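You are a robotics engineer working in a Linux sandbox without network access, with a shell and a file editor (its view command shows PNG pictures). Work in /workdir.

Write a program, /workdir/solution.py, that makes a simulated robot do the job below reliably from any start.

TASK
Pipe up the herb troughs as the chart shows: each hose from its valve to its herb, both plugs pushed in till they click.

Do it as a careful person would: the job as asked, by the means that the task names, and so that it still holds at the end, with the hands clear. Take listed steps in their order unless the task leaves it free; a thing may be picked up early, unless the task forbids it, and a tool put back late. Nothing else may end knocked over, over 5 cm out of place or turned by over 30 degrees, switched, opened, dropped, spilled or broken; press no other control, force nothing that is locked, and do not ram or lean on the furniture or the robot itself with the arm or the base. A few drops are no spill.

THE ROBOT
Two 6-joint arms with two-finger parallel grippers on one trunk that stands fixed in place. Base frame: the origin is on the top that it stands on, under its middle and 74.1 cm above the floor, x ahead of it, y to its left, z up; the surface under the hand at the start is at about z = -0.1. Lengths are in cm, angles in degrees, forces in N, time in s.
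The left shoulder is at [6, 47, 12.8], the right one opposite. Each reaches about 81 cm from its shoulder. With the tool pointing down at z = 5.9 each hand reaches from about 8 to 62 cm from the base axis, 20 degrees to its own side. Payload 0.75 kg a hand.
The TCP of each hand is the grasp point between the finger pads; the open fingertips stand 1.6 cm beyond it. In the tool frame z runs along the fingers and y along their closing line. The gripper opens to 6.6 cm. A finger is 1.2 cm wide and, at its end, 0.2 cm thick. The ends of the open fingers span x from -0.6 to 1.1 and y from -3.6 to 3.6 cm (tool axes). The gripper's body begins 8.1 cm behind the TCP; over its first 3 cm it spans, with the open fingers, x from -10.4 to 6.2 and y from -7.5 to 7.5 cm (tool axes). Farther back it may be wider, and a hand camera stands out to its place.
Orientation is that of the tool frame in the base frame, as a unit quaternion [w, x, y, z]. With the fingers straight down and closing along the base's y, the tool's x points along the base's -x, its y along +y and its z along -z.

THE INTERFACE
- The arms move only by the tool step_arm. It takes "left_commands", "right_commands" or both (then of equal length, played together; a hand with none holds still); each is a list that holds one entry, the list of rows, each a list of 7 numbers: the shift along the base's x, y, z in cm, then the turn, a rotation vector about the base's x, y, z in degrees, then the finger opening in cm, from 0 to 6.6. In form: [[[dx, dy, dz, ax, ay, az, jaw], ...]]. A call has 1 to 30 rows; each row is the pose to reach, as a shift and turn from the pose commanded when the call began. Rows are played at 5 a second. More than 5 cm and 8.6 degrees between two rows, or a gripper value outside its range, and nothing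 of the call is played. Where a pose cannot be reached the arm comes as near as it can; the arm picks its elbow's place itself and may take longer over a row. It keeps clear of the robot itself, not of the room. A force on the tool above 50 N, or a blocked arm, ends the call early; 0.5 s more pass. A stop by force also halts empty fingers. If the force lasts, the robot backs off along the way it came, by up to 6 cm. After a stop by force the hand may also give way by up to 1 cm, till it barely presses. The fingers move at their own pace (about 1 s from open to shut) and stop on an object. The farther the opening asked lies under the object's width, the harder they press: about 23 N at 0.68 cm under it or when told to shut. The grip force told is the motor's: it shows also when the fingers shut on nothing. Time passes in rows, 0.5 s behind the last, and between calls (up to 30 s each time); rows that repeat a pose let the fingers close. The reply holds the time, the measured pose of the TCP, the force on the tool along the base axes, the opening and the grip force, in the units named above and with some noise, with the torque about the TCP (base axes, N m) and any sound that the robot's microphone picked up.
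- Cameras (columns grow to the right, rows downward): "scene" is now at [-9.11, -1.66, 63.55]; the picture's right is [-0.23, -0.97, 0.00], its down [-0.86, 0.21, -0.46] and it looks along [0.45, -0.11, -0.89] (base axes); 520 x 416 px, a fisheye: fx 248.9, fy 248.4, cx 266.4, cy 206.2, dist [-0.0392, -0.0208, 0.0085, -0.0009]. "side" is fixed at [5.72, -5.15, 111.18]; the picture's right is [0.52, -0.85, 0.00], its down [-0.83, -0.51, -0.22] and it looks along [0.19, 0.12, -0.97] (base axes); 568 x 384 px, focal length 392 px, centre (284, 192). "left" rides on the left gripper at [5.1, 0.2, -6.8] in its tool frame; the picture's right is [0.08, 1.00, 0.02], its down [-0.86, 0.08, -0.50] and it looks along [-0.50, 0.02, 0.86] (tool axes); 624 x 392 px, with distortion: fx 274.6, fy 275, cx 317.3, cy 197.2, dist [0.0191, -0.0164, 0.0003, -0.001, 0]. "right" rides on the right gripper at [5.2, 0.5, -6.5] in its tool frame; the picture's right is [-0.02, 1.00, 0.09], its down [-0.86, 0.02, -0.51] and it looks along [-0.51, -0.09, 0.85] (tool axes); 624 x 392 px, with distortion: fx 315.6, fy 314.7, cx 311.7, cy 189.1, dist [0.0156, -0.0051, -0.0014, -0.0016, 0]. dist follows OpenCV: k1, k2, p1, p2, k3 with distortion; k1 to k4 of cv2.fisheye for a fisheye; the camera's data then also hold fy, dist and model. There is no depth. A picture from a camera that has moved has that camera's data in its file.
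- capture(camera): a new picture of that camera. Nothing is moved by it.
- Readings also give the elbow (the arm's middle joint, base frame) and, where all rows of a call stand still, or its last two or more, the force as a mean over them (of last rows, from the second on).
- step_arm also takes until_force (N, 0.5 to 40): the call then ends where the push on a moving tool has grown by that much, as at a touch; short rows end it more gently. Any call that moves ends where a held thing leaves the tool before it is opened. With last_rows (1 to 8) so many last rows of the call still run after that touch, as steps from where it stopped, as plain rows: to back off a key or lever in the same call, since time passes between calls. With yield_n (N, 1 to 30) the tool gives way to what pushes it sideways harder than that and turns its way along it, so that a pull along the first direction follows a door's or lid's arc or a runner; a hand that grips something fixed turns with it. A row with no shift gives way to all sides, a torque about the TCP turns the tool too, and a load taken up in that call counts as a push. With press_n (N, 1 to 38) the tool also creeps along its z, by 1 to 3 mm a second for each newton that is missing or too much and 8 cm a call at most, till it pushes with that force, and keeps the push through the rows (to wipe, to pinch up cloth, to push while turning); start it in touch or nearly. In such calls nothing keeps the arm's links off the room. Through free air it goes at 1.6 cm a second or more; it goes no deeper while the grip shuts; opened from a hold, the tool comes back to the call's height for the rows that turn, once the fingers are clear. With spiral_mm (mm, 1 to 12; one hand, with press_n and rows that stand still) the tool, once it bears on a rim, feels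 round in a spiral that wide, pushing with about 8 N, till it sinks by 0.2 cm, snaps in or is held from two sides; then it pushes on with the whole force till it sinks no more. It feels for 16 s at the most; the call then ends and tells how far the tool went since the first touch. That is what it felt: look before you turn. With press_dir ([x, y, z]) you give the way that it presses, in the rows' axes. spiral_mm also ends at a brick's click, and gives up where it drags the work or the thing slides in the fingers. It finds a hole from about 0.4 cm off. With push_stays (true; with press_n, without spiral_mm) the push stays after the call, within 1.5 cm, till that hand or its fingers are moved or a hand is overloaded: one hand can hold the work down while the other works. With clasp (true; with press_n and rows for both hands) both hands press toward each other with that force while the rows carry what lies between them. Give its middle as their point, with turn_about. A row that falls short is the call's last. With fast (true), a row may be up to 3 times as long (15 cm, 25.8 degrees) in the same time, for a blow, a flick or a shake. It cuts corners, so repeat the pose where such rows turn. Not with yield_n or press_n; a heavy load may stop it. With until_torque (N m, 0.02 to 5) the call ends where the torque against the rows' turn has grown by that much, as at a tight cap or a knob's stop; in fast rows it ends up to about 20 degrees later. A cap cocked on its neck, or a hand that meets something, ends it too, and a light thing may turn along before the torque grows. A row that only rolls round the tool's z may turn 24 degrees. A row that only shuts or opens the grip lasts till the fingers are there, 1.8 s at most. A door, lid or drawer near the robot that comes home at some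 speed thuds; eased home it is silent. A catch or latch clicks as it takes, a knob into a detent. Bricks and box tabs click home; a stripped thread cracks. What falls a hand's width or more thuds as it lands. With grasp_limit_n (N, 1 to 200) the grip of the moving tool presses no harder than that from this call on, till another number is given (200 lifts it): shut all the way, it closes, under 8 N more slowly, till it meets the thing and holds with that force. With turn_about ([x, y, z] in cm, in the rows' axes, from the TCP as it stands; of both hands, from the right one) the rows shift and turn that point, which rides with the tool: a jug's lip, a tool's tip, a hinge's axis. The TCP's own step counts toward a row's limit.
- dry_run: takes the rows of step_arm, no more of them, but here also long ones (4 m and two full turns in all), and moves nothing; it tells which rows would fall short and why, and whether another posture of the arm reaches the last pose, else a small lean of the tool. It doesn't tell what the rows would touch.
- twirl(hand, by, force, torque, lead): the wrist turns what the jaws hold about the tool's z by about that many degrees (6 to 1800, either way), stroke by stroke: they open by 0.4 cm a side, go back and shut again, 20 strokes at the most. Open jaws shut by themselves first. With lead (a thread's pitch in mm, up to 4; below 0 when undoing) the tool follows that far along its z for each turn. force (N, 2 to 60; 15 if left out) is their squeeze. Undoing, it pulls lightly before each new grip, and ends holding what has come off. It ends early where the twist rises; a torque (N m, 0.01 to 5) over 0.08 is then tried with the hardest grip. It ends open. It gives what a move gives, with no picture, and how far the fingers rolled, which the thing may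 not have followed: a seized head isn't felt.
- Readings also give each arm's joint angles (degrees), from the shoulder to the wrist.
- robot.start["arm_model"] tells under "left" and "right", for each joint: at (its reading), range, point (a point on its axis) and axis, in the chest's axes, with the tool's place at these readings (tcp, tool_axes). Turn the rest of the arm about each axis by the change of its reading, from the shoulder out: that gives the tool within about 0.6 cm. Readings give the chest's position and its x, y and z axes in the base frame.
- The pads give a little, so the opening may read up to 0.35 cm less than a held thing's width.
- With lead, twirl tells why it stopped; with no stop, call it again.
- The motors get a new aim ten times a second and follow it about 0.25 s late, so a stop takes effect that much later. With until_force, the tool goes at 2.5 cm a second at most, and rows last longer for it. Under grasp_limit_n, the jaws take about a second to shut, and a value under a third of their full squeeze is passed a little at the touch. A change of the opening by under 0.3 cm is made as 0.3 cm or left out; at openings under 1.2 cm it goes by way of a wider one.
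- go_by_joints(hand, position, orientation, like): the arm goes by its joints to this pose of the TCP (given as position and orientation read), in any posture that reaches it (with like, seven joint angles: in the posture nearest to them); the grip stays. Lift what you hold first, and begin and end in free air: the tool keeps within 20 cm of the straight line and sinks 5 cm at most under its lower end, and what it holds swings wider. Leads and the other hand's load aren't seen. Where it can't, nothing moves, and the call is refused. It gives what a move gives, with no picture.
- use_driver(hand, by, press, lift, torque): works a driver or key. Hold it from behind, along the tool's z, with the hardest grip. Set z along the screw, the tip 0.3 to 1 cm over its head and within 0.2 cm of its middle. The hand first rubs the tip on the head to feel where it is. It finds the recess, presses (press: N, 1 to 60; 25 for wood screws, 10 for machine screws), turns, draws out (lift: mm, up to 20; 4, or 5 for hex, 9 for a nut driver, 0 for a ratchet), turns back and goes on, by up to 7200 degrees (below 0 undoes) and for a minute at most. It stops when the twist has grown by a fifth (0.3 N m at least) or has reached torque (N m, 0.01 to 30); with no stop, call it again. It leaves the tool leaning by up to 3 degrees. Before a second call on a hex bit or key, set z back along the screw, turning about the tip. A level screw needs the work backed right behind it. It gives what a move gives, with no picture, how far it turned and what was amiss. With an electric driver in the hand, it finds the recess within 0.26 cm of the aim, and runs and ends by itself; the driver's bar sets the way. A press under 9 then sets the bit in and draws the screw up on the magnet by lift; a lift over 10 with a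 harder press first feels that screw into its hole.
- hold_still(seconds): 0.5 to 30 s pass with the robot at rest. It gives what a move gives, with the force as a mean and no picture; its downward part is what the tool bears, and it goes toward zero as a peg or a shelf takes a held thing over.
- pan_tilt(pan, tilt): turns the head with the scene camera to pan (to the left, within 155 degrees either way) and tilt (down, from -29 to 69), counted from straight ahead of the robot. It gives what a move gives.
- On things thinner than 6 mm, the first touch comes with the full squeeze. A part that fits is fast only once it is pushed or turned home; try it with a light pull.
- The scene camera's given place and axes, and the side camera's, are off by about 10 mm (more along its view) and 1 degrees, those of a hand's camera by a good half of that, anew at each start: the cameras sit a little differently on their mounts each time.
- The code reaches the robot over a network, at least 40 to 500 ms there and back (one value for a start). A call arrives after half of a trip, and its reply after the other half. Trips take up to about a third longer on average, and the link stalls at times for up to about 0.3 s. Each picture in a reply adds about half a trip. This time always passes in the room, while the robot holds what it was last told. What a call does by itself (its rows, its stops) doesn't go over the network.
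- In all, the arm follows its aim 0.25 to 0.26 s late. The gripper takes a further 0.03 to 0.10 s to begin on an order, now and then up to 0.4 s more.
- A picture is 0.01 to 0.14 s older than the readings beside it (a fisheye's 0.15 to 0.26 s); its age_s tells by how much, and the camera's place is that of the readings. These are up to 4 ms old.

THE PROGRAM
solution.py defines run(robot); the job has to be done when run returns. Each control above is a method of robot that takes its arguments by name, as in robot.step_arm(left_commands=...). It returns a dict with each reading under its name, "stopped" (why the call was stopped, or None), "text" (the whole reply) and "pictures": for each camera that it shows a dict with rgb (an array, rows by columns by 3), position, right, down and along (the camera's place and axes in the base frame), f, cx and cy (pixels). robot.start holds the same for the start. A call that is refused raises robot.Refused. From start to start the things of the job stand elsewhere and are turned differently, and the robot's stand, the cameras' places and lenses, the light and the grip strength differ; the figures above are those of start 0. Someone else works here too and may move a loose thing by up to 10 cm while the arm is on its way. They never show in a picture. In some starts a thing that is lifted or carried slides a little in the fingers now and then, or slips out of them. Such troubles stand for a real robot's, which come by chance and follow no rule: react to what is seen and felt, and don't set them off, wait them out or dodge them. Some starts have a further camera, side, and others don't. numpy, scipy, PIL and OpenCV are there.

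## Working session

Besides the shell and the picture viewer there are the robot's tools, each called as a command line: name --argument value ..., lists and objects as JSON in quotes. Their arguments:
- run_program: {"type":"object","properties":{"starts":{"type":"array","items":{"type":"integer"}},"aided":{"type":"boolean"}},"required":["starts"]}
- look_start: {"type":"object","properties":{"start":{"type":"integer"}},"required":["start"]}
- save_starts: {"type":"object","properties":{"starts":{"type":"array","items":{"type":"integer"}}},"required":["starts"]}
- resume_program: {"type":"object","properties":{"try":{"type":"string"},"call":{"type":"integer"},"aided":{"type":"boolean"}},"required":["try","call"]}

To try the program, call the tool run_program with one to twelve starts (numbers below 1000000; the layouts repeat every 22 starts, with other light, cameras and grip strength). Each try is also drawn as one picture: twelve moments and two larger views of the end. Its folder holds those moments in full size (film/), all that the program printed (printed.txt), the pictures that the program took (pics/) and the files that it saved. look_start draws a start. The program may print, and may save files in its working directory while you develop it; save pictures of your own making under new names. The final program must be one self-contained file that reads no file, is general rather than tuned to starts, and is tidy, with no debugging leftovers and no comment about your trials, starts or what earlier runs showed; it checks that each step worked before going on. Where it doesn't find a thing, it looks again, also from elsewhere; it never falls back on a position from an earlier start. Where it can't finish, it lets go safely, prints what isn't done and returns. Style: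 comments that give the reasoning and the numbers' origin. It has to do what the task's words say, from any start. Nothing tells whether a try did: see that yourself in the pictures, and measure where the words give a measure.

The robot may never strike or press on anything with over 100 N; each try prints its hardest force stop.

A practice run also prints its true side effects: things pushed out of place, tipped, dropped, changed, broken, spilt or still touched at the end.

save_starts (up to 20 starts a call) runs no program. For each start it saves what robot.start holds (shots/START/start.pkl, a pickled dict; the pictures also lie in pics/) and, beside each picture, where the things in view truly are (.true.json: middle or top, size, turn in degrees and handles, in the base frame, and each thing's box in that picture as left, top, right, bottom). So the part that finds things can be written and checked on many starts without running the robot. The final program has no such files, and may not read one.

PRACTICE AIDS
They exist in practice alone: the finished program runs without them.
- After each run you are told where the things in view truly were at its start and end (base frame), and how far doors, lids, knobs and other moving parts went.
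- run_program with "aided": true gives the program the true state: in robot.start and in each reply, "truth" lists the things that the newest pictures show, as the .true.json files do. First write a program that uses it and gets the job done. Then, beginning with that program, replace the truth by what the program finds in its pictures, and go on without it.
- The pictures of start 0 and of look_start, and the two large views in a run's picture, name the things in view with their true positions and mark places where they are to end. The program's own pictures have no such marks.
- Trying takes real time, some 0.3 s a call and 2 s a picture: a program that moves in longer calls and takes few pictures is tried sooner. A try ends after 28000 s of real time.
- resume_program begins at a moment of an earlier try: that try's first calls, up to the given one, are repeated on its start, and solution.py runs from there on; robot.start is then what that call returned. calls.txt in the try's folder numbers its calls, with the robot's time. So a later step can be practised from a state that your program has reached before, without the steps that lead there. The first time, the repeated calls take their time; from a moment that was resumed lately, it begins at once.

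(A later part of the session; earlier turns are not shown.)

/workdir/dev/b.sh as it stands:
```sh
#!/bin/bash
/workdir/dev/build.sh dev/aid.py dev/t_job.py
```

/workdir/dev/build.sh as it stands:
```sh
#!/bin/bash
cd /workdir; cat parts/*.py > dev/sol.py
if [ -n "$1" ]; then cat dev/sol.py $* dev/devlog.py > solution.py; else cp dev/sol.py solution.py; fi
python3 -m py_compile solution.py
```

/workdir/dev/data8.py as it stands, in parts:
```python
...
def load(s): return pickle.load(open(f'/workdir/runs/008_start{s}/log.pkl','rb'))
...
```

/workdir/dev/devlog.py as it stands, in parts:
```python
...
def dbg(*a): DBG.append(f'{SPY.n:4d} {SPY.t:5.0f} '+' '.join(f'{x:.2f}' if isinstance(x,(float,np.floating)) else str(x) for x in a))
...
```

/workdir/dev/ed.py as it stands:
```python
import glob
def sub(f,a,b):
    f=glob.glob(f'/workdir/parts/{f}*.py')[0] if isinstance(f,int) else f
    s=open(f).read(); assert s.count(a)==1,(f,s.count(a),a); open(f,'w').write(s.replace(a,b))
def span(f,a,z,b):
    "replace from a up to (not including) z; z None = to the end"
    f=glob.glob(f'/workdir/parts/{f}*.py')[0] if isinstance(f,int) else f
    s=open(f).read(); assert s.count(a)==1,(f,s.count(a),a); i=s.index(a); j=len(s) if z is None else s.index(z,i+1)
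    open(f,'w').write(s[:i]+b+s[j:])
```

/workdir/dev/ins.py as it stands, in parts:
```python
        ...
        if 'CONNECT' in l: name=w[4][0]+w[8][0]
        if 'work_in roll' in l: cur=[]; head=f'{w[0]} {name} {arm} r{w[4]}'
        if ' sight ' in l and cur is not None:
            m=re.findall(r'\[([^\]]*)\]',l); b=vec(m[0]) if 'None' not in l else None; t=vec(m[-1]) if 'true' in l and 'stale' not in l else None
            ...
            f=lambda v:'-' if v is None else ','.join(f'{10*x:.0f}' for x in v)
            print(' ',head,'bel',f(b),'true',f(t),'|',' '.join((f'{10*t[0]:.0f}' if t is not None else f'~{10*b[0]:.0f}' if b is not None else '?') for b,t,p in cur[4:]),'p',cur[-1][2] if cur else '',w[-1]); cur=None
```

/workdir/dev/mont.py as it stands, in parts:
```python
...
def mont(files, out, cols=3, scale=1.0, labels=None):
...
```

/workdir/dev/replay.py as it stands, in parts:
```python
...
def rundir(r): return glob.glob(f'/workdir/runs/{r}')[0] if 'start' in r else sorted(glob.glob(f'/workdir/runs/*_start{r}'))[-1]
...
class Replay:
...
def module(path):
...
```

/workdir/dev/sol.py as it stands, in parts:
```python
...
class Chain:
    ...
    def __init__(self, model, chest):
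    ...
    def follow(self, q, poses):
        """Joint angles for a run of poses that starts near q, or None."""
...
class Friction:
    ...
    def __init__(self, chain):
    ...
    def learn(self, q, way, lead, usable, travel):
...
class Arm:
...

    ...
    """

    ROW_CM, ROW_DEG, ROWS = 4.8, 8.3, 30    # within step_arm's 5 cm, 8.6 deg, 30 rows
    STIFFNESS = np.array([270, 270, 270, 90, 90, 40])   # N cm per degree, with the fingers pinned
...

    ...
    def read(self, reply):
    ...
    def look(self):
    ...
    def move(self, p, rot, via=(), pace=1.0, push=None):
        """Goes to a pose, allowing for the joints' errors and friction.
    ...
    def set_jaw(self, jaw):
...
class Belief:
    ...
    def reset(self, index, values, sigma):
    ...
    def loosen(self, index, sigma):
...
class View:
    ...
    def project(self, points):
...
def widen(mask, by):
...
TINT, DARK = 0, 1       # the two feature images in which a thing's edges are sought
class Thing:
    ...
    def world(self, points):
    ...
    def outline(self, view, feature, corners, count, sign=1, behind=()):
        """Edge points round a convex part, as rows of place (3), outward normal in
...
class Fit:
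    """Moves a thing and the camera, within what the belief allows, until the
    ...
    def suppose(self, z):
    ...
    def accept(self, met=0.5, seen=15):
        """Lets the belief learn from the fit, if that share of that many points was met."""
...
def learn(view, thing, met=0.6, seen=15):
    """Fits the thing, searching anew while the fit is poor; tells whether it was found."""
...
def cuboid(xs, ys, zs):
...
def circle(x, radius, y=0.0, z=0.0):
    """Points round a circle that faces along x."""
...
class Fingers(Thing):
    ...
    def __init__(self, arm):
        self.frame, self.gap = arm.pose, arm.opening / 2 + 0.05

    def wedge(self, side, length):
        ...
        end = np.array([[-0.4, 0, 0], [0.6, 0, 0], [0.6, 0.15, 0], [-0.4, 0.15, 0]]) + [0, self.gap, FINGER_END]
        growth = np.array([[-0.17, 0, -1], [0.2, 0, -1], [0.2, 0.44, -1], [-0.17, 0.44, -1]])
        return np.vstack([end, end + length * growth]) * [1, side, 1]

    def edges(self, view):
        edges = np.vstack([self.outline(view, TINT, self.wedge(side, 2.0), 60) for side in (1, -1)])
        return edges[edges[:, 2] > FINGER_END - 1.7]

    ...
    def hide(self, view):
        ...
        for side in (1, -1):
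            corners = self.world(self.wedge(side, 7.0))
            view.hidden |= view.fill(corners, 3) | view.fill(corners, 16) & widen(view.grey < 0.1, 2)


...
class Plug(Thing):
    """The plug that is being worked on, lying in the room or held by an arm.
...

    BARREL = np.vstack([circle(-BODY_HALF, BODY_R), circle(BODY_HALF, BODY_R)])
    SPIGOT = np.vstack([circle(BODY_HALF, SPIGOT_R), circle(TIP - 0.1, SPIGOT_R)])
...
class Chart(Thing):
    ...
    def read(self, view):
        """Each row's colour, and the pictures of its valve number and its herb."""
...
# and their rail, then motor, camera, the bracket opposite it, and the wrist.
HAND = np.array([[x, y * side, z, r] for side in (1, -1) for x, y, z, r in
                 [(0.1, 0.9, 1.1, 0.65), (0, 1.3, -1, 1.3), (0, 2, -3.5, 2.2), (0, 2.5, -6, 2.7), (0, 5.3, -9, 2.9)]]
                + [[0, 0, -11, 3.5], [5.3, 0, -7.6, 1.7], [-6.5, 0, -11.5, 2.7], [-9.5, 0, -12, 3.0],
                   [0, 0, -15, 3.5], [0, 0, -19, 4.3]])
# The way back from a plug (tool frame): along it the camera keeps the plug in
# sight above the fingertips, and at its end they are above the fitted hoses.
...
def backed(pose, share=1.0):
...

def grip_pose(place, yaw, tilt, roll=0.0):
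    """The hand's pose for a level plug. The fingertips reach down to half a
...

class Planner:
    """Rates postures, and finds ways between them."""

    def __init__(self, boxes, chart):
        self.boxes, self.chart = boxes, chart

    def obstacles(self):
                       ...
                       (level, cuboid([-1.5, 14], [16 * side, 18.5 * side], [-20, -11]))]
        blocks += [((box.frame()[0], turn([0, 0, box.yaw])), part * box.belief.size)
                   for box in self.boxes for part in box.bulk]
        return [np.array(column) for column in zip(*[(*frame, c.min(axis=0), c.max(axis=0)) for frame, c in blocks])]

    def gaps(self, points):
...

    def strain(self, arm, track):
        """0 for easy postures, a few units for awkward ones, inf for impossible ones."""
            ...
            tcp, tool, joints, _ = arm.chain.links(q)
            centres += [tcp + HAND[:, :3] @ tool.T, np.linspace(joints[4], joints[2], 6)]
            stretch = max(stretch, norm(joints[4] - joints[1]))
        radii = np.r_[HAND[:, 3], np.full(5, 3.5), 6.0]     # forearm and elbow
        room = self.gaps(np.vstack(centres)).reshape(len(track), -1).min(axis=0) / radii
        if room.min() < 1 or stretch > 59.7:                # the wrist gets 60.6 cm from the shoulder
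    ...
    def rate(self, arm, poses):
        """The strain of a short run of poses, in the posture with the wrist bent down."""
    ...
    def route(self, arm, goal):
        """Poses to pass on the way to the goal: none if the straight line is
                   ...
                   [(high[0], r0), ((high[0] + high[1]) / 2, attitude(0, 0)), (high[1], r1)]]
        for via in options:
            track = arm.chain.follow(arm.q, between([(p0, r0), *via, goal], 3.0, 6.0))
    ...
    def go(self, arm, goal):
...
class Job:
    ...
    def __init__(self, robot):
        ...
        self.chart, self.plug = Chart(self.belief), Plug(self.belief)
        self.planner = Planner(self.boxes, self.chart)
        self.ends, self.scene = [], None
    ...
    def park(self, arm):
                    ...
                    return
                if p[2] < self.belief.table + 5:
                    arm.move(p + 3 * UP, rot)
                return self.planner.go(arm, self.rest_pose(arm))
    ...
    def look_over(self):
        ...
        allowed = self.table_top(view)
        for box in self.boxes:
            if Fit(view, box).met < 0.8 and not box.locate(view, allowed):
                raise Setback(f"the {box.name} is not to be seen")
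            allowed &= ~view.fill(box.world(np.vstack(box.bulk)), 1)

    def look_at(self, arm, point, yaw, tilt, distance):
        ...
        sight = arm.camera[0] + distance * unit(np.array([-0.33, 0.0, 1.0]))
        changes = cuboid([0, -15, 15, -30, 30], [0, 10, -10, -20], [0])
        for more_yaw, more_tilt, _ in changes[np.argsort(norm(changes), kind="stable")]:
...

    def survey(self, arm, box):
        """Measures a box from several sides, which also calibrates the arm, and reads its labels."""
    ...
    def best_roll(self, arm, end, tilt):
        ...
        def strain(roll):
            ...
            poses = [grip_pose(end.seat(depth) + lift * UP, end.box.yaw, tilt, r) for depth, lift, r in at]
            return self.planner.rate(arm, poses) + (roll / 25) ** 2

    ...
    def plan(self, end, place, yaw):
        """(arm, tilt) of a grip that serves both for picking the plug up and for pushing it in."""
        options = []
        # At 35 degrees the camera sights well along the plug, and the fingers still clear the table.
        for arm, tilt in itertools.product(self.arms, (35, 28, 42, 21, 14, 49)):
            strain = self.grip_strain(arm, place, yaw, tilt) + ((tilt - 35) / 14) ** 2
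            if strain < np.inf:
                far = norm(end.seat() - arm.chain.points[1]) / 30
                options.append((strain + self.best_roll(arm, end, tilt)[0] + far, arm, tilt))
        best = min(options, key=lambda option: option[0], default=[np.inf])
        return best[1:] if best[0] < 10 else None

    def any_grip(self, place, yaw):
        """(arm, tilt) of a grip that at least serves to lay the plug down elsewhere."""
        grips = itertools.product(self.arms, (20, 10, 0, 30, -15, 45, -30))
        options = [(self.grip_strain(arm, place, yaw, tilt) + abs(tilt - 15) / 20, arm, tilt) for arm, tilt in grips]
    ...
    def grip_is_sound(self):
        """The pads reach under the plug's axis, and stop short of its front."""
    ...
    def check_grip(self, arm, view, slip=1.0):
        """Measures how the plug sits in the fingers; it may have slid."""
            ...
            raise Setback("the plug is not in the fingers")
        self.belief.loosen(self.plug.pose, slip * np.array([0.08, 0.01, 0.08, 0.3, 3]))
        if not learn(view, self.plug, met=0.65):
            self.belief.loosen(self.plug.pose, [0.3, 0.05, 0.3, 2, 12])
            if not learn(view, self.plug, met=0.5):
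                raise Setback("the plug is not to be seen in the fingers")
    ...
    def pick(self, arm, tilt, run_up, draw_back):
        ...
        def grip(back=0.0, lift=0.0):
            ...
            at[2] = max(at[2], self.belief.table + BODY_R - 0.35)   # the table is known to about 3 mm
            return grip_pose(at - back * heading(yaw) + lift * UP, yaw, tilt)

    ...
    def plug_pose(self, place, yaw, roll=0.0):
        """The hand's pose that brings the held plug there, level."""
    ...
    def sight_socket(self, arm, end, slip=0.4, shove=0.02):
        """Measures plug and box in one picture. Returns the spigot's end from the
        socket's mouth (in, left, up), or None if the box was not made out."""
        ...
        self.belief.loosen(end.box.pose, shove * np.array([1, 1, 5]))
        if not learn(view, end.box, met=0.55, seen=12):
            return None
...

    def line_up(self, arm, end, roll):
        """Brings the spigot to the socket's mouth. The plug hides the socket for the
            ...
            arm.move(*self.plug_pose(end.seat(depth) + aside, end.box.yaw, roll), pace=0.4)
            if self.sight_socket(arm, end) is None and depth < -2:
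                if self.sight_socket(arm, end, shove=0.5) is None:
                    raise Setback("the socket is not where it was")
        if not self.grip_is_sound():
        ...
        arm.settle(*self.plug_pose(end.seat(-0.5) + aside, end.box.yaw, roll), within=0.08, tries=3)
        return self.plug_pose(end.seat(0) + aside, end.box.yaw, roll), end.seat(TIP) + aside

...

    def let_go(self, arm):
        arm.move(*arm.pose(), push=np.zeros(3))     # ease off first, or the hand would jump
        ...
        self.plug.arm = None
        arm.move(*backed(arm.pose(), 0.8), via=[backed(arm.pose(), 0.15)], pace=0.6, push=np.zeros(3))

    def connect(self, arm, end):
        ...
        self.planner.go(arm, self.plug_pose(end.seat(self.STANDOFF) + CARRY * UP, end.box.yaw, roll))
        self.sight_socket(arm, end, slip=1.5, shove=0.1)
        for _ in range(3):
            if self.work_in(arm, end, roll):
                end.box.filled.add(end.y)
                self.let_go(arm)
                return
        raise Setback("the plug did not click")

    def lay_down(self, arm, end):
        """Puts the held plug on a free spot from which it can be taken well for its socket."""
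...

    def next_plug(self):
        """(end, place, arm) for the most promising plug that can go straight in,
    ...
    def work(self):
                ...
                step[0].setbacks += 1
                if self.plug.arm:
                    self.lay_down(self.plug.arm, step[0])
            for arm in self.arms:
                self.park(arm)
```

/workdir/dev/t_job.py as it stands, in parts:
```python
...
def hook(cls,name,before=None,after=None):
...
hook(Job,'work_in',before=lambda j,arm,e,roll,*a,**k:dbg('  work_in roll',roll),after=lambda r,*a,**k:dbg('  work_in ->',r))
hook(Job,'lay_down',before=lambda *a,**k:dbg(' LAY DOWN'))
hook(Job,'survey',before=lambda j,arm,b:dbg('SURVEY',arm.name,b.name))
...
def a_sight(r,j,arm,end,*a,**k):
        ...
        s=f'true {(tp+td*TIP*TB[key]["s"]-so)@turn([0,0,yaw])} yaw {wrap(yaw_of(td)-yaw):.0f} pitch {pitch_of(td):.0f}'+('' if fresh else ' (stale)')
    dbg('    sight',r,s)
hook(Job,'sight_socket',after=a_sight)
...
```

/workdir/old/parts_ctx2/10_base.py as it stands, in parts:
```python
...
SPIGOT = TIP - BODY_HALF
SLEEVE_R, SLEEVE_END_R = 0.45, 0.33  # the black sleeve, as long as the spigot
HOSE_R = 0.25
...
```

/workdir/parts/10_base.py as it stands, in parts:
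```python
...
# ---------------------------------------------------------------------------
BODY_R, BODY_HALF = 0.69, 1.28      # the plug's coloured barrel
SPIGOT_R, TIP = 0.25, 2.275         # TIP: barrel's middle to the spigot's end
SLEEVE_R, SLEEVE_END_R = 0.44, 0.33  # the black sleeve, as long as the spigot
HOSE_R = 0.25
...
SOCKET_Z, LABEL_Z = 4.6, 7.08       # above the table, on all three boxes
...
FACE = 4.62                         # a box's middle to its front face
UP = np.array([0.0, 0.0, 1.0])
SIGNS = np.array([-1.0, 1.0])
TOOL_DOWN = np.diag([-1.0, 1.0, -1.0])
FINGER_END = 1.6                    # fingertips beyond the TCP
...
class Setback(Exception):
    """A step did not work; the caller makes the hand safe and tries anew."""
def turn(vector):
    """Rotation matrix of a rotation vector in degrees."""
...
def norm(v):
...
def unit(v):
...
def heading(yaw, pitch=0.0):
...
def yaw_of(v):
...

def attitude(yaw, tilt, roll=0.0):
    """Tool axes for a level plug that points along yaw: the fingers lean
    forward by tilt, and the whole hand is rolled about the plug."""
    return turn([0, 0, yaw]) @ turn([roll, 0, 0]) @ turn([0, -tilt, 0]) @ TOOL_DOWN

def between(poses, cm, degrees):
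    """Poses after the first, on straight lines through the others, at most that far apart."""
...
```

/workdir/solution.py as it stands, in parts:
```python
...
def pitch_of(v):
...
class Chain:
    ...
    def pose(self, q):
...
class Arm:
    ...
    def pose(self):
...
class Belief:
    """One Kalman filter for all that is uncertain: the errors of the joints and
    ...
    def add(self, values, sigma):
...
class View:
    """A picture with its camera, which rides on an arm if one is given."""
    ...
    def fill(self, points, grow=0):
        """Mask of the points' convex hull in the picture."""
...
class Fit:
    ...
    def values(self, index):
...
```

View /workdir/view/a.png

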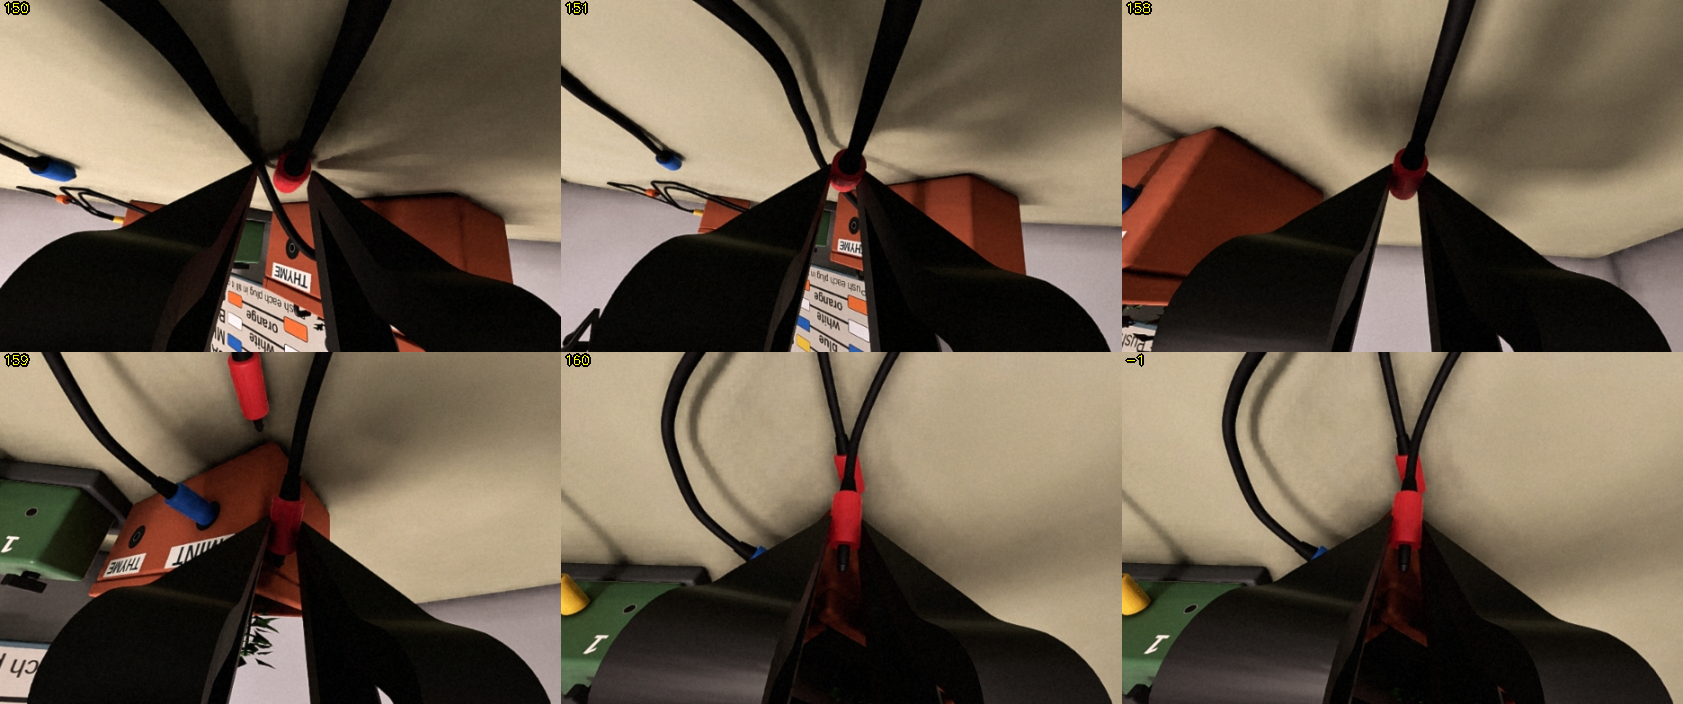

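```bash
cd /workdir; python3 dev/replay.py 24 148 149; cp view/a.png view/b.png;  python3 dev/replay.py 31 110 112; python3 dev/mont.py view/a.png 1 1.2 view/a.png view/b.png
```

```text
(no output)
```

View /workdir/view/a.png

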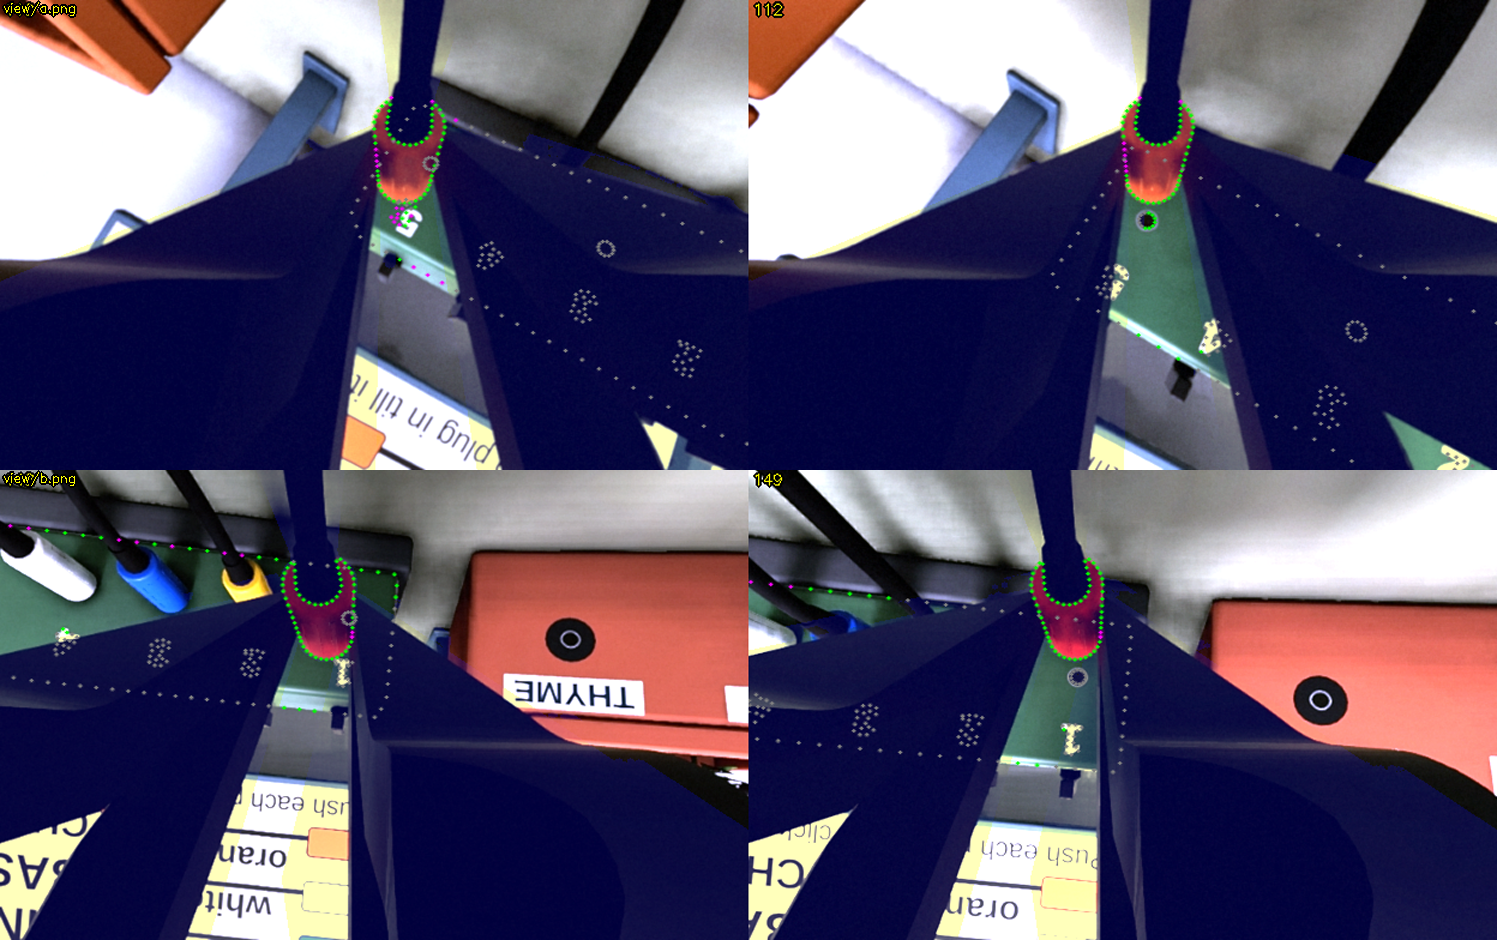

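```bash
cd /workdir && cat > dev/collect2.py <<'EOF'
"""collects held-plug sightings: picture, camera in tool frame, plug pose, true pitch"""
import sys; sys.path.insert(0,'/workdir/dev')
from replay import *
out=[]
for r in sys.argv[1:]:
    d=rundir(r); m=module(d+'/solution.py'); R=Replay(d)
    def ov(fit):
        b=fit.thing
        if isinstance(b,m.Plug) and fit.met>0.8 and m.t_plugs(b.colour):
            o,ax=b.frame(); s=b.belief.size; ax=ax/s; pic=dict(list(R.log[R.k-1]['o']['pictures'].values())[0]); pic.pop('rgb'); a=fit.view.arm; hp,hr=a.pose(); tp,td=m.t_near(b.colour,o)
            out.append(dict(run=r,pic=m.SPY.pic,file=R.files[m.SPY.pic-1],cam=pic,arm=a.name,colour=b.colour,held=b.arm is not None,p=(fit.view.p-o)@ax/s,rot=ax.T@fit.view.rot,hidden=np.packbits(fit.view.hidden),
              tool=((fit.view.p-hp)@hr,hr.T@fit.view.rot),opening=a.opening,dp=m.pitch_of(ax[:,0])-m.pitch_of(td),size=s))
        for p in R.log[R.k-1]['o']['pictures'].values(): p['rgb']=0
    m.OV=ov
    try: m.run(R)
    except Done: pass
pickle.dump(out,open('/workdir/dev/plugs.pkl','wb')); print(len(out))
EOF
python3 dev/collect2.py 022_start24 022_start31 26 28; cat > /tmp/g.py <<'EOF'
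import sys; sys.path.insert(0,'dev')
from data8 import *
S=pickle.load(open('dev/plugs.pkl','rb')); ims=[]
for key in sorted({(e['run'],e['arm']) for e in S})[:6]:
    E=[e for e in S if (e['run'],e['arm'])==key and e['held']]; e=E[len(E)//2]
    im=np.max([cv2.imread(x['file']) for x in E[::2]],axis=0)
    B=Belief(); m=B.add(0,np.ones(6)); p,r=e['tool']
    v=View(dict(e['cam'],rgb=im,position=p,right=r[:,0],down=r[:,1],along=r[:,2]),B,m)
    class A: opening=e['opening']; pose=staticmethod(lambda:(np.zeros(3),np.eye(3)))
    F=Fingers(A); im=(255*(im/255)**.6).astype(np.uint8)
    for side in(1,-1): cv2.drawContours(im,cv2.findContours(v.fill(F.wedge(side,7.0)).astype(np.uint8),0,1)[0],-1,(0,255,0),1)
    v.grey[:]=1; F.hide(v); cv2.drawContours(im,cv2.findContours(v.hidden.astype(np.uint8),0,1)[0],-1,(0,0,255),1)
    ims.append(im)
mont(ims,'view/a.png',3,0.9)
EOF
python3 /tmp/g.py
```

```text
EXC
589
```

View /workdir/view/a.png

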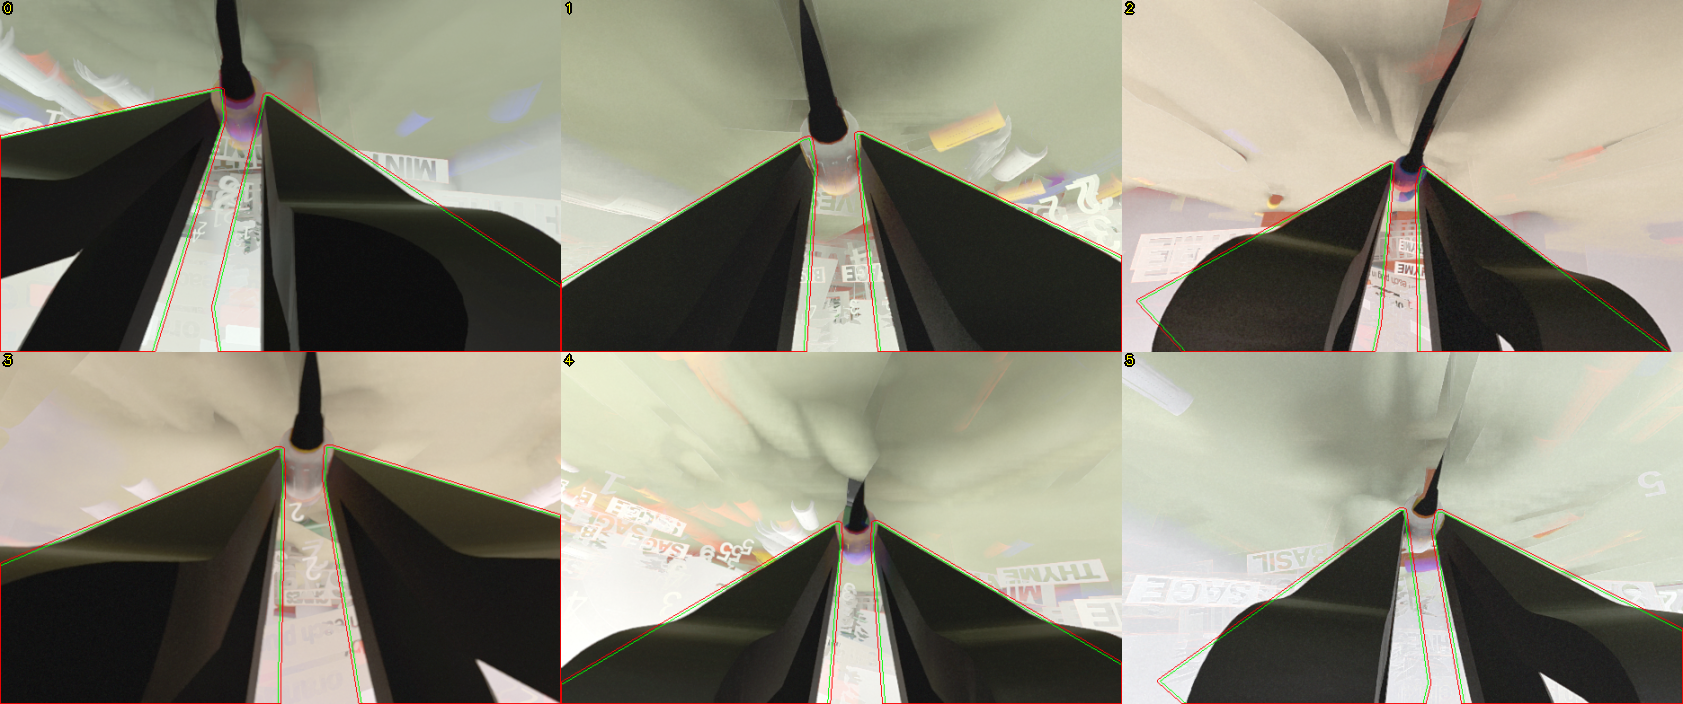

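```bash
cd /workdir && cat > dev/cal_fp.py <<'EOF'
import sys,glob; sys.path.insert(0,'dev')
from data8 import *; from replay import Replay
class A:
    table_colour=None; offsets=wander=np.zeros(0,int)
    def pose(s): return np.zeros(3),np.eye(3)
class F(Fit):
    def search(s,rng): pass
    def linearise(s):
        def px(z): s.suppose(z); e=s.thing.edges(s.view); return e,s.view.project(s.thing.world(e[:,:3]))
        e,uv=px(s.z); J=[]
        for d in np.eye(len(s.z)):
            u=px(s.z+2e-2*d)[1]; k=norm(uv[:,None]-u).argmin(1); j=u[k]-uv; j[norm(j)>1.5]=0; J.append(j/2e-2)
        s.suppose(s.z); return e,uv,np.stack(J,-1)
def show(B,T,met): print(len(met),np.percentile(met,[5,50]),*[f'{n}={x:.3f}±{sd:.3f}' for n,x,sd in zip(T.names.split(),B.x[T.index],np.sqrt(B.cov[T.index,T.index]))])
if 'f' in sys.argv[1]:
    class MF(Fingers):
        names='x0 x1 t gx0 gx1 gy gin gap'
        def wedge(s,side,L):
            x0,x1,t,a,b,gy,gi,g=B.x[idx]
            end=np.array([[x0,0,0],[x1,0,0],[x1,t,0],[x0,t,0]])+[0,s.gap+g,FINGER_END]; gr=np.array([[a,gi,-1],[b,gi,-1],[b,gy,-1],[a,gy,-1]])
            return np.vstack([end,end+L*gr])*[1,side,1]
        def edges(s,view):
            e=np.vstack([s.outline(view,TINT,s.wedge(side,4.3),90) for side in(1,-1)]); return e[e[:,2]>FINGER_END-4.0]
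    v=np.array([-.4,.6,.15,-.17,.2,.44,.03,0]); C=np.diag(np.square([.05,.05,.03,.02,.02,.02,.02,.03])); met=[]
    for d in ['021_start24','021_start26','021_start28','021_start31']*2:
        R=Replay('runs/'+d); J=Job(R); B=J.belief; idx=B.add(v,np.ones(8)); B.cov[np.ix_(idx,idx)]=C
        for e in R.log[:19]:
            R.k=e['n']-1
            if e['call']=='step_arm':
                for a in J.arms: a.read(e['o'])
            if e['call']=='capture' and e['kw']['camera']!='scene':
                a=J.arms[e['kw']['camera']=='right']; view=a.look(); T=MF(a); f0=Fit(view,T); B.x[a.mount]=f0.values(a.mount); T.index=idx
                f=F(view,T); f.accept(.7); met.append(f.met)
        v,C=B.x[idx].copy(),B.cov[np.ix_(idx,idx)].copy(); print(*[B.x[a.mount] for a in J.arms])
    show(B,T,met)
if 'p' in sys.argv[1]:
    S=pickle.load(open('dev/plugs.pkl','rb'))
    class MP(Thing):
        names='R bev s0 s1 slen tip spr'
        def frame(s): return np.zeros(3),np.eye(3)
        def edges(s,view):
            R,bev,s0,s1,sl,tip,spr=B.x[s.index]; H=BODY_HALF
            BA=np.vstack([circle(k*x,r) for k in(1,-1) for x,r in((H,R-bev),(H-bev,R))]); SL=np.vstack([circle(-H,s0),circle(-sl,s1)]); SP=np.vstack([circle(H,spr),circle(tip,spr)])
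            return np.vstack([s.outline(view,TINT,BA,50,behind=[SL,Plug.HOSE]),s.outline(view,TINT,SL,30,-1,behind=[Plug.HOSE]),s.outline(view,DARK,SP,10,behind=[BA])])
    B=Belief(); m=B.add(0,np.ones(6)); T=MP(); T.index=B.add([.69,.05,.44,.33,2.275,2.17,.25],[.03,.05,.05,.05,.1,.1,.03]); E=[]; last=None
    for e in S:
        if last is None or norm(e['p']-last)>.7: E.append(e); last=e['p']
    for it in range(2):
        met=[]; dp=[]; arms={}
        for e in E:
            a=arms.setdefault((e['run'],e['arm']),A()); a.camera=e['p'],e['rot']; B.reset(m,0,[.7,.7,.4,5,5,5])
            v=View(dict(e['cam'],rgb=cv2.imread(e['file'])[...,::-1]),B,m,a); v.hidden=np.unpackbits(e['hidden']).reshape(v.grey.shape)>0
            if a.table_colour is None: a.table_colour=v.table_colour
            T.colour=e['colour']; T.in_front=e['held']; f=F(v,T); f.accept(.75); met.append(f.met)
            if e['held']: dp.append([e['dp'],e['dp']+pitch_of(v.p)-pitch_of(e['p']),norm(v.p)-norm(e['p'])])
        show(B,T,met); print(np.median(dp,0),np.std(dp,0))
EOF
python3 dev/cal_fp.py fp
```

```text
[ 0.74  0.5   0.79 -0.58 -0.01  0.05] [-0.15 -0.02  1.73 -0.44 -0.26  0.02]
[ 0.04 -0.05  0.12 -0.78  0.21 -0.1 ] [-0.97 -0.19 -0.51 -0.04 -0.16 -0.  ]
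[ 0.3  -0.41 -0.18 -0.82  0.32  0.24] [ 0.37  0.63 -0.24 -0.97 -0.01 -0.12]
[ 0.03  0.11 -0.72  0.22  0.31 -0.06] [-0.77  0.61  1.5  -0.63  0.02 -0.19]
[ 0.68  0.49  0.8  -0.71  0.35  0.17] [-0.17 -0.01  1.79 -0.4  -0.13  0.03]
[ 0.05 -0.03  0.17 -0.73  0.14 -0.08] [-0.97 -0.17 -0.49 -0.02 -0.16 -0.05]
[ 0.3  -0.41 -0.15 -0.83  0.33  0.25] [ 0.37  0.62 -0.2  -0.97 -0.   -0.13]
[ 0.02  0.12 -0.69  0.25  0.33 -0.06] [-0.77  0.62  1.54 -0.58 -0.01 -0.19]
34 [0.84 0.97] x0=-0.413±0.035 x1=0.612±0.035 t=0.144±0.019 gx0=-0.295±0.009 gx1=0.210±0.005 gy=0.434±0.010 gin=0.075±0.004 gap=-0.034±0.007
167 [0.84 0.94] R=0.703±0.002 bev=0.079±0.008 s0=0.448±0.003 s1=0.332±0.015 slen=2.274±0.097 tip=2.226±0.027 spr=0.244±0.012
[-1.33 -0.73  0.05] [1.53 1.41 0.05]
167 [0.84 0.94] R=0.703±0.002 bev=0.079±0.006 s0=0.448±0.002 s1=0.333±0.014 slen=2.273±0.097 tip=2.229±0.020 spr=0.243±0.009
[-1.33 -0.85  0.04] [1.53 1.4  0.05]
```

```bash
cd /workdir && python3 - <<'EOF'
import sys; sys.path.insert(0,'dev')
from ed import *
sub(10,"0.69, 1.28 ","0.70, 1.28 "); sub(10,"0.44, 0.33 ","0.45, 0.33 ")
sub(40,"arm.opening / 2 + 0.05","arm.opening / 2 + 0.02")
sub(40,"[[-0.17, 0, -1], [0.2, 0, -1], [0.2, 0.44, -1], [-0.17, 0.44, -1]]","[[-0.295, 0.075, -1], [0.21, 0.075, -1], [0.21, 0.434, -1], [-0.295, 0.434, -1]]")
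sub(40,"self.wedge(side, 2.0), 60)","self.wedge(side, 4.3), 90)"); sub(40,"FINGER_END - 1.7","FINGER_END - 4")
sub(40,"""            corners = self.world(self.wedge(side, 7.0))
            view.hidden |= view.fill(corners, 3) | view.fill(corners, 16) & widen(view.grey < 0.1, 2)
""","""            corners = self.wedge(side, 7.0)
            bulge = np.vstack([corners, corners[4:] + [0.3, 1.5 * side, 0]])
            view.hidden |= view.fill(self.world(corners), 3) | view.fill(self.world(bulge), 5) & widen(view.grey < 0.1, 2)
""")
sub(40,"BARREL = np.vstack([circle(-BODY_HALF, BODY_R), circle(BODY_HALF, BODY_R)])","BARREL = np.vstack([circle(way * (BODY_HALF - bevel), BODY_R - 0.08 + bevel) for way in SIGNS for bevel in (0, 0.08)])")
span(50,"HAND = np.array(","# The way back","""HAND = np.array([[x * front, y * side, z, r] for front in (1, -1) for side in (1, -1) for x, y, z, r in
                 [(0.2, 1.1, 1.1, 0.5), (0.5, 1.5, -0.7, 0.8), (0.8, 2.0, -2.4, 1.15), (1.0, 2.5, -4.4, 1.6), (1.0, 3.0, -6.4, 2.0)]]
                + [[0, 5.3, -9, 2.9], [0, -5.3, -9, 2.9], [0, 0, -11, 3.5], [5.3, 0, -7.6, 1.7],
                   [-6.5, 0, -11.5, 2.7], [-9.5, 0, -12, 3.0], [0, 0, -15, 3.5], [0, 0, -19, 4.3]])
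""")
span(50,"# The way back","CARRY =","AWAY = np.array([0.0, 0.0, -7.0])       # the way back from a plug, in the tool's frame\n")
span(50,"def grip_pose","class Planner",'''def grip_pose(place, yaw, tilt, roll=0.0, pitch=0.0):
    """The hand's pose for a plug. The fingertips reach down to half a millimetre
    above its underside, and the pads cross it a little ahead of its middle,
    which leaves the spigot less leverage to tip it in the grip."""
    sin, cos = np.sin(np.radians(tilt)), np.cos(np.radians(tilt))
    height = FINGER_END * cos + max(0.6 * sin, -0.4 * sin) - BODY_R + 0.05
    axes = turn([0, 0, yaw]) @ turn([0, -pitch, 0]) @ turn([roll, 0, 0])
    return place + axes @ [0.25 - height * sin / cos, 0, height], axes @ attitude(0, tilt)


''')
sub(10,'''def attitude(yaw, tilt, roll=0.0):
    """Tool axes for a level plug that points along yaw: the fingers lean
    forward by tilt, and the whole hand is rolled about the plug."""
    return turn([0, 0, yaw]) @ turn([roll, 0, 0]) @ turn([0, -tilt, 0]) @ TOOL_DOWN''','''def attitude(yaw, tilt):
    """Tool axes with the fingers closing across yaw and pointing forward by tilt."""
    return turn([0, 0, yaw]) @ turn([0, -tilt, 0]) @ TOOL_DOWN''')
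sub(50,"""    def __init__(self, boxes, chart):
        self.boxes, self.chart = boxes, chart""","""    def __init__(self, boxes, chart, plug):
        self.boxes, self.chart, self.plug = boxes, chart, plug""")
sub(50,"""        blocks += [((box.frame()[0], turn([0, 0, box.yaw])), part * box.belief.size)
                   for box in self.boxes for part in box.bulk]
""","""        for box in self.boxes:
            plugs = [cuboid([-FACE - 3.4, -FACE], y + 0.6 * SIGNS, SOCKET_Z + 0.6 * SIGNS) for y in box.filled]
            blocks += [((box.frame()[0], turn([0, 0, box.yaw])), part * box.belief.size) for part in box.bulk + plugs]
""")
sub(50,"def strain(self, arm, track):","def strain(self, arm, track, balls=HAND, margin=0.0):")
sub(50,"tcp + HAND[:, :3] @ tool.T","tcp + balls[:, :3] @ tool.T"); sub(50,"np.r_[HAND[:, 3],","np.r_[balls[:, 3],")
sub(50,"room = self.gaps(np.vstack(centres)).reshape(len(track), -1).min(axis=0) / radii","room = (self.gaps(np.vstack(centres)).reshape(len(track), -1).T - margin).min(axis=1) / radii")
span(50,"        for via in options:","    def go(","""        balls = HAND
        if self.plug.arm is arm:
            balls = np.vstack([HAND, np.c_[(self.plug.world(cuboid([-2, 0.7, 2], [0], [0])) - p0) @ r0, [0.4, 0.7, 0.2]]])
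        for widest, via in itertools.product((2.5, 1.0), options):
            poses = between([(p0, r0), *via, goal], 3.0, 6.0)
            track = arm.chain.follow(arm.q, poses)
            if track is not None and abs(np.diff([arm.q, *track], axis=0)).max() < 35:
                # A moving arm strays by a centimetre or two. The first step is
                # excused: the hand may start close to something.
                margin = np.minimum([0.25 * min(norm(p - p0) - 3, norm(p - p1)) for p, _ in poses], widest)
                first = int(len(track) > 1)
                if self.strain(arm, track[first:], balls, margin[first:]) < np.inf:
                    return via
        return None

""")
sub(60,"Planner(self.boxes, self.chart)","Planner(self.boxes, self.chart, self.plug)")
span(60,"        changes = cuboid([0, -15","    def survey","""        options = []
        for change in cuboid([0, -15, 15, -35, 35, -60, 60], [0, -10, 10, -20, 22], [0]):
            rot = attitude(yaw + change[0], tilt + change[1])
            goal = point - rot @ sight, rot
            options.append((self.planner.rate(arm, [goal]) + norm(change / [30, 15, 1]), goal))
        for cost, goal in sorted(options, key=lambda option: option[0])[:6]:
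            via = self.planner.route(arm, goal) if cost < np.inf else None
            if via is not None:
                arm.move(*goal, via=via)
                return arm.look()
        return None

""")
sub(60,"return grip_pose(at - back * heading(yaw) + lift * UP, yaw, tilt)","return grip_pose(at - back * heading(yaw) + lift * UP, yaw, tilt, pitch=np.clip(pitch_of(axes[:, 0]), -15, 8))")
sub(60,"""            return self.planner.rate(arm, poses) + (roll / 25) ** 2""","""            leaving = backed(grip_pose(end.seat(), end.box.yaw, tilt, roll), 0.6)
            return self.planner.rate(arm, [*poses, leaving]) + (roll / 25) ** 2""")
sub(60,"[0.08, 0.01, 0.08, 0.3, 3]","[0.08, 0.02, 0.08, 1.5, 3]")
sub(60,"""        if not learn(view, self.plug, met=0.65):
            self.belief.loosen(self.plug.pose, [0.3, 0.05, 0.3, 2, 12])
            if not learn(view, self.plug, met=0.5):""","""        if not learn(view, self.plug, met=0.75):
            self.belief.loosen(self.plug.pose, [0.3, 0.05, 0.3, 2, 12])
            if not learn(view, self.plug, met=0.6):""")
sub(60,"met=0.55, seen=12","met=0.55, seen=8")
span(60,"        return self.plug_pose(end.seat(0) + aside","    def let_go",'''
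    def twist(self, arm, pose, angles, push):
        """Goes to the pose by way of rolls about the plug's axis, pushing along it."""
        (at, axes), p = self.plug.frame(), arm.pose()[0]
        axis = heading(yaw_of(axes[:, 0]))
        rolls = [turn(angle * axis) for angle in angles]
        arm.move(*pose, via=[(pose[0] + at - p + roll @ (p - at), roll @ pose[1]) for roll in rolls], push=push * axis)

    def enter(self, arm, end):
        """Feeds the spigot into the hole; a slight wobble helps it over the rim."""
        (p, rot), axis = arm.pose(), heading(end.box.yaw)
        start = (self.plug.frame()[0] - end.seat(0)) @ axis
        for depth in (-0.15, 0.0, 0.15, 0.3):
            self.twist(arm, (p + (depth - start) * axis, rot), (5, -5), max(6 * depth, 0))

    def press_home(self, arm, end):
        """Twists the plug to and fro under a light push until it clicks; tells whether it did.

        A straight push takes about 15 N, and the boxes slide away at 5 to 14 N.
        Twisted, the plug creeps in at 2 to 6 N, provided that it is not askew. It
        tips in the pads, so its slant shows how far the hand is off the socket's axis.
        """
        (p, rot), yaw, at = arm.pose(), end.box.yaw, self.plug.frame()[0]
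        angles = []
        for way in (1, -1):
            roll = turn(25 * way * heading(yaw))
            free = self.planner.rate(arm, [(at + roll @ (p - at) + 0.7 * heading(yaw), roll @ rot)]) < 4
            angles.append(way * (25 if free else self.TWIST))
        push, deepest, seat, first_seat = 2.5, -1.0, end.seat(), end.seat()
        for step in range(24):
            if any("snap" in sound or "click" in sound for sound in arm.heard):
                return True
            tip = self.sight_socket(arm, end, slip=1.0, shove=0.1)[1]
            axis, way = heading(end.box.yaw), unit(self.plug.frame()[1][:, 0])
            outside = tip[0] < 0.2 and (step > 4 or norm(end.seat() - first_seat) > 0.6)
            if outside or norm(tip[1:]) > 0.5 or norm(end.seat() - first_seat) > 2.0:
                break
            if (end.seat() - seat) @ axis > 0.2:
                push = max(push - 1, 1.5)
            elif tip[0] < deepest + 0.05:
                push = min(push + 1, 14)
            deepest, seat = max(deepest, tip[0]), end.seat()
            rot, yaw = turn([0, 0, end.box.yaw - yaw]) @ rot, end.box.yaw
            p = p + ((arm.pose()[0] - p) @ axis + 0.05) * axis + 0.9 * (way - (way @ axis) * axis)
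            self.twist(arm, (p, rot), angles, push)
        return False

    def draw_out(self, arm, end):
        """Twists the plug out again, since a plain pull would drag the box along.
        Tells whether it came; if not, it has latched."""
        for _ in range(10):
            (p, rot), axis = arm.pose(), heading(end.box.yaw)
            depth = self.sight_socket(arm, end, slip=1.0, shove=0.1)[1][0]
            if depth < 0.1:
                arm.move(p - 3 * axis, rot, pace=0.3, push=np.zeros(3))
                return True
            self.twist(arm, (p - 0.1 * axis, rot), (self.TWIST, -self.TWIST), -3)
        return False

    def work_in(self, arm, end, roll):
        self.line_up(arm, end, roll)
        arm.heard.clear()
        self.enter(arm, end)
        return self.press_home(arm, end) or not self.draw_out(arm, end)

''')
span(60,'''        """Measures plug and box in one picture.''',"    def line_up",'''        """Measures plug and box in one picture. Returns whether the box was made
        out, and the spigot's end from the socket's mouth (in, left, up)."""
        view = arm.look()
        self.check_grip(arm, view, slip)
        self.belief.loosen(end.box.pose, shove * np.array([1, 1, 5]))
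        seen = learn(view, end.box, met=0.55, seen=8)
        return seen, (self.plug.world([TIP, 0, 0]) - end.seat(TIP)) @ turn([0, 0, end.box.yaw])

''')
sub(60,"""            if self.sight_socket(arm, end) is None and depth < -2:
                if self.sight_socket(arm, end, shove=0.5) is None:
                    raise Setback("the socket is not where it was")""","""            if not (self.sight_socket(arm, end)[0] or depth > -2 or self.sight_socket(arm, end, shove=0.5)[0]):
                raise Setback("the socket is not where it was")""")
sub(60,"""                self.let_go(arm)
                return
""","""                return self.let_go(arm)
            end.misses += 1
""")
sub(60,"""        self.sight_socket(arm, end, slip=1.5, shove=0.1)
""","""        self.sight_socket(arm, end, slip=1.5, shove=0.1)
        if not self.grip_is_sound() or abs(pitch_of(self.plug.frame()[1][:, 0])) > 12:
            raise Setback("the plug has slid in the fingers")
""")
sub(60,"arm.move(*backed(arm.pose(), 0.8), via=[backed(arm.pose(), 0.15)], pace=0.6, push=np.zeros(3))","arm.move(*backed(arm.pose(), 0.6), pace=0.4, push=np.zeros(3))")
sub(60,"""                if p[2] < self.belief.table + 5:
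                    arm.move(p + 3 * UP, rot)""","""                if p[2] < self.belief.table + 4:
                    arm.move(*backed((p, rot), 0.6))""")
sub(60,"""                if self.plug.arm:
                    self.lay_down(self.plug.arm, step[0])
""","""                self.empty_hand(step[0])
""")
sub(60,"""    def next_plug(self):""","""    def empty_hand(self, end):
        arm = self.plug.arm
        if arm:
            try:
                self.lay_down(arm, end)
            except Setback:
                arm.set_jaw(self.JAW)
                self.plug.arm = None

    def next_plug(self):""")
sub('dev/t_job.py',"dbg('    sight',r,s)","dbg('    sight',r[1],'' if r[0] else 'unseen',s)")
sub('dev/t_job.py',"hook(Job,'lay_down'","hook(Job,'twist',before=lambda j,arm,pose,angles,push:angles[0]>5 and dbg('    twist',angles,float(push)))\nhook(Job,'lay_down'")
EOF
dev/b.sh; sed -i "s/if ' sight ' in l and cur is not None:/if ' twist ' in l: F=w[-1][:-1]\n        if ' sight ' in l and cur is not None:/; s/,'p',cur\[-1\]/,'F',F,'p',cur[-1]/; s/cur=\[\]; head/F=0; cur=[]; head/" dev/ins.py
```

```text
(no output)
```

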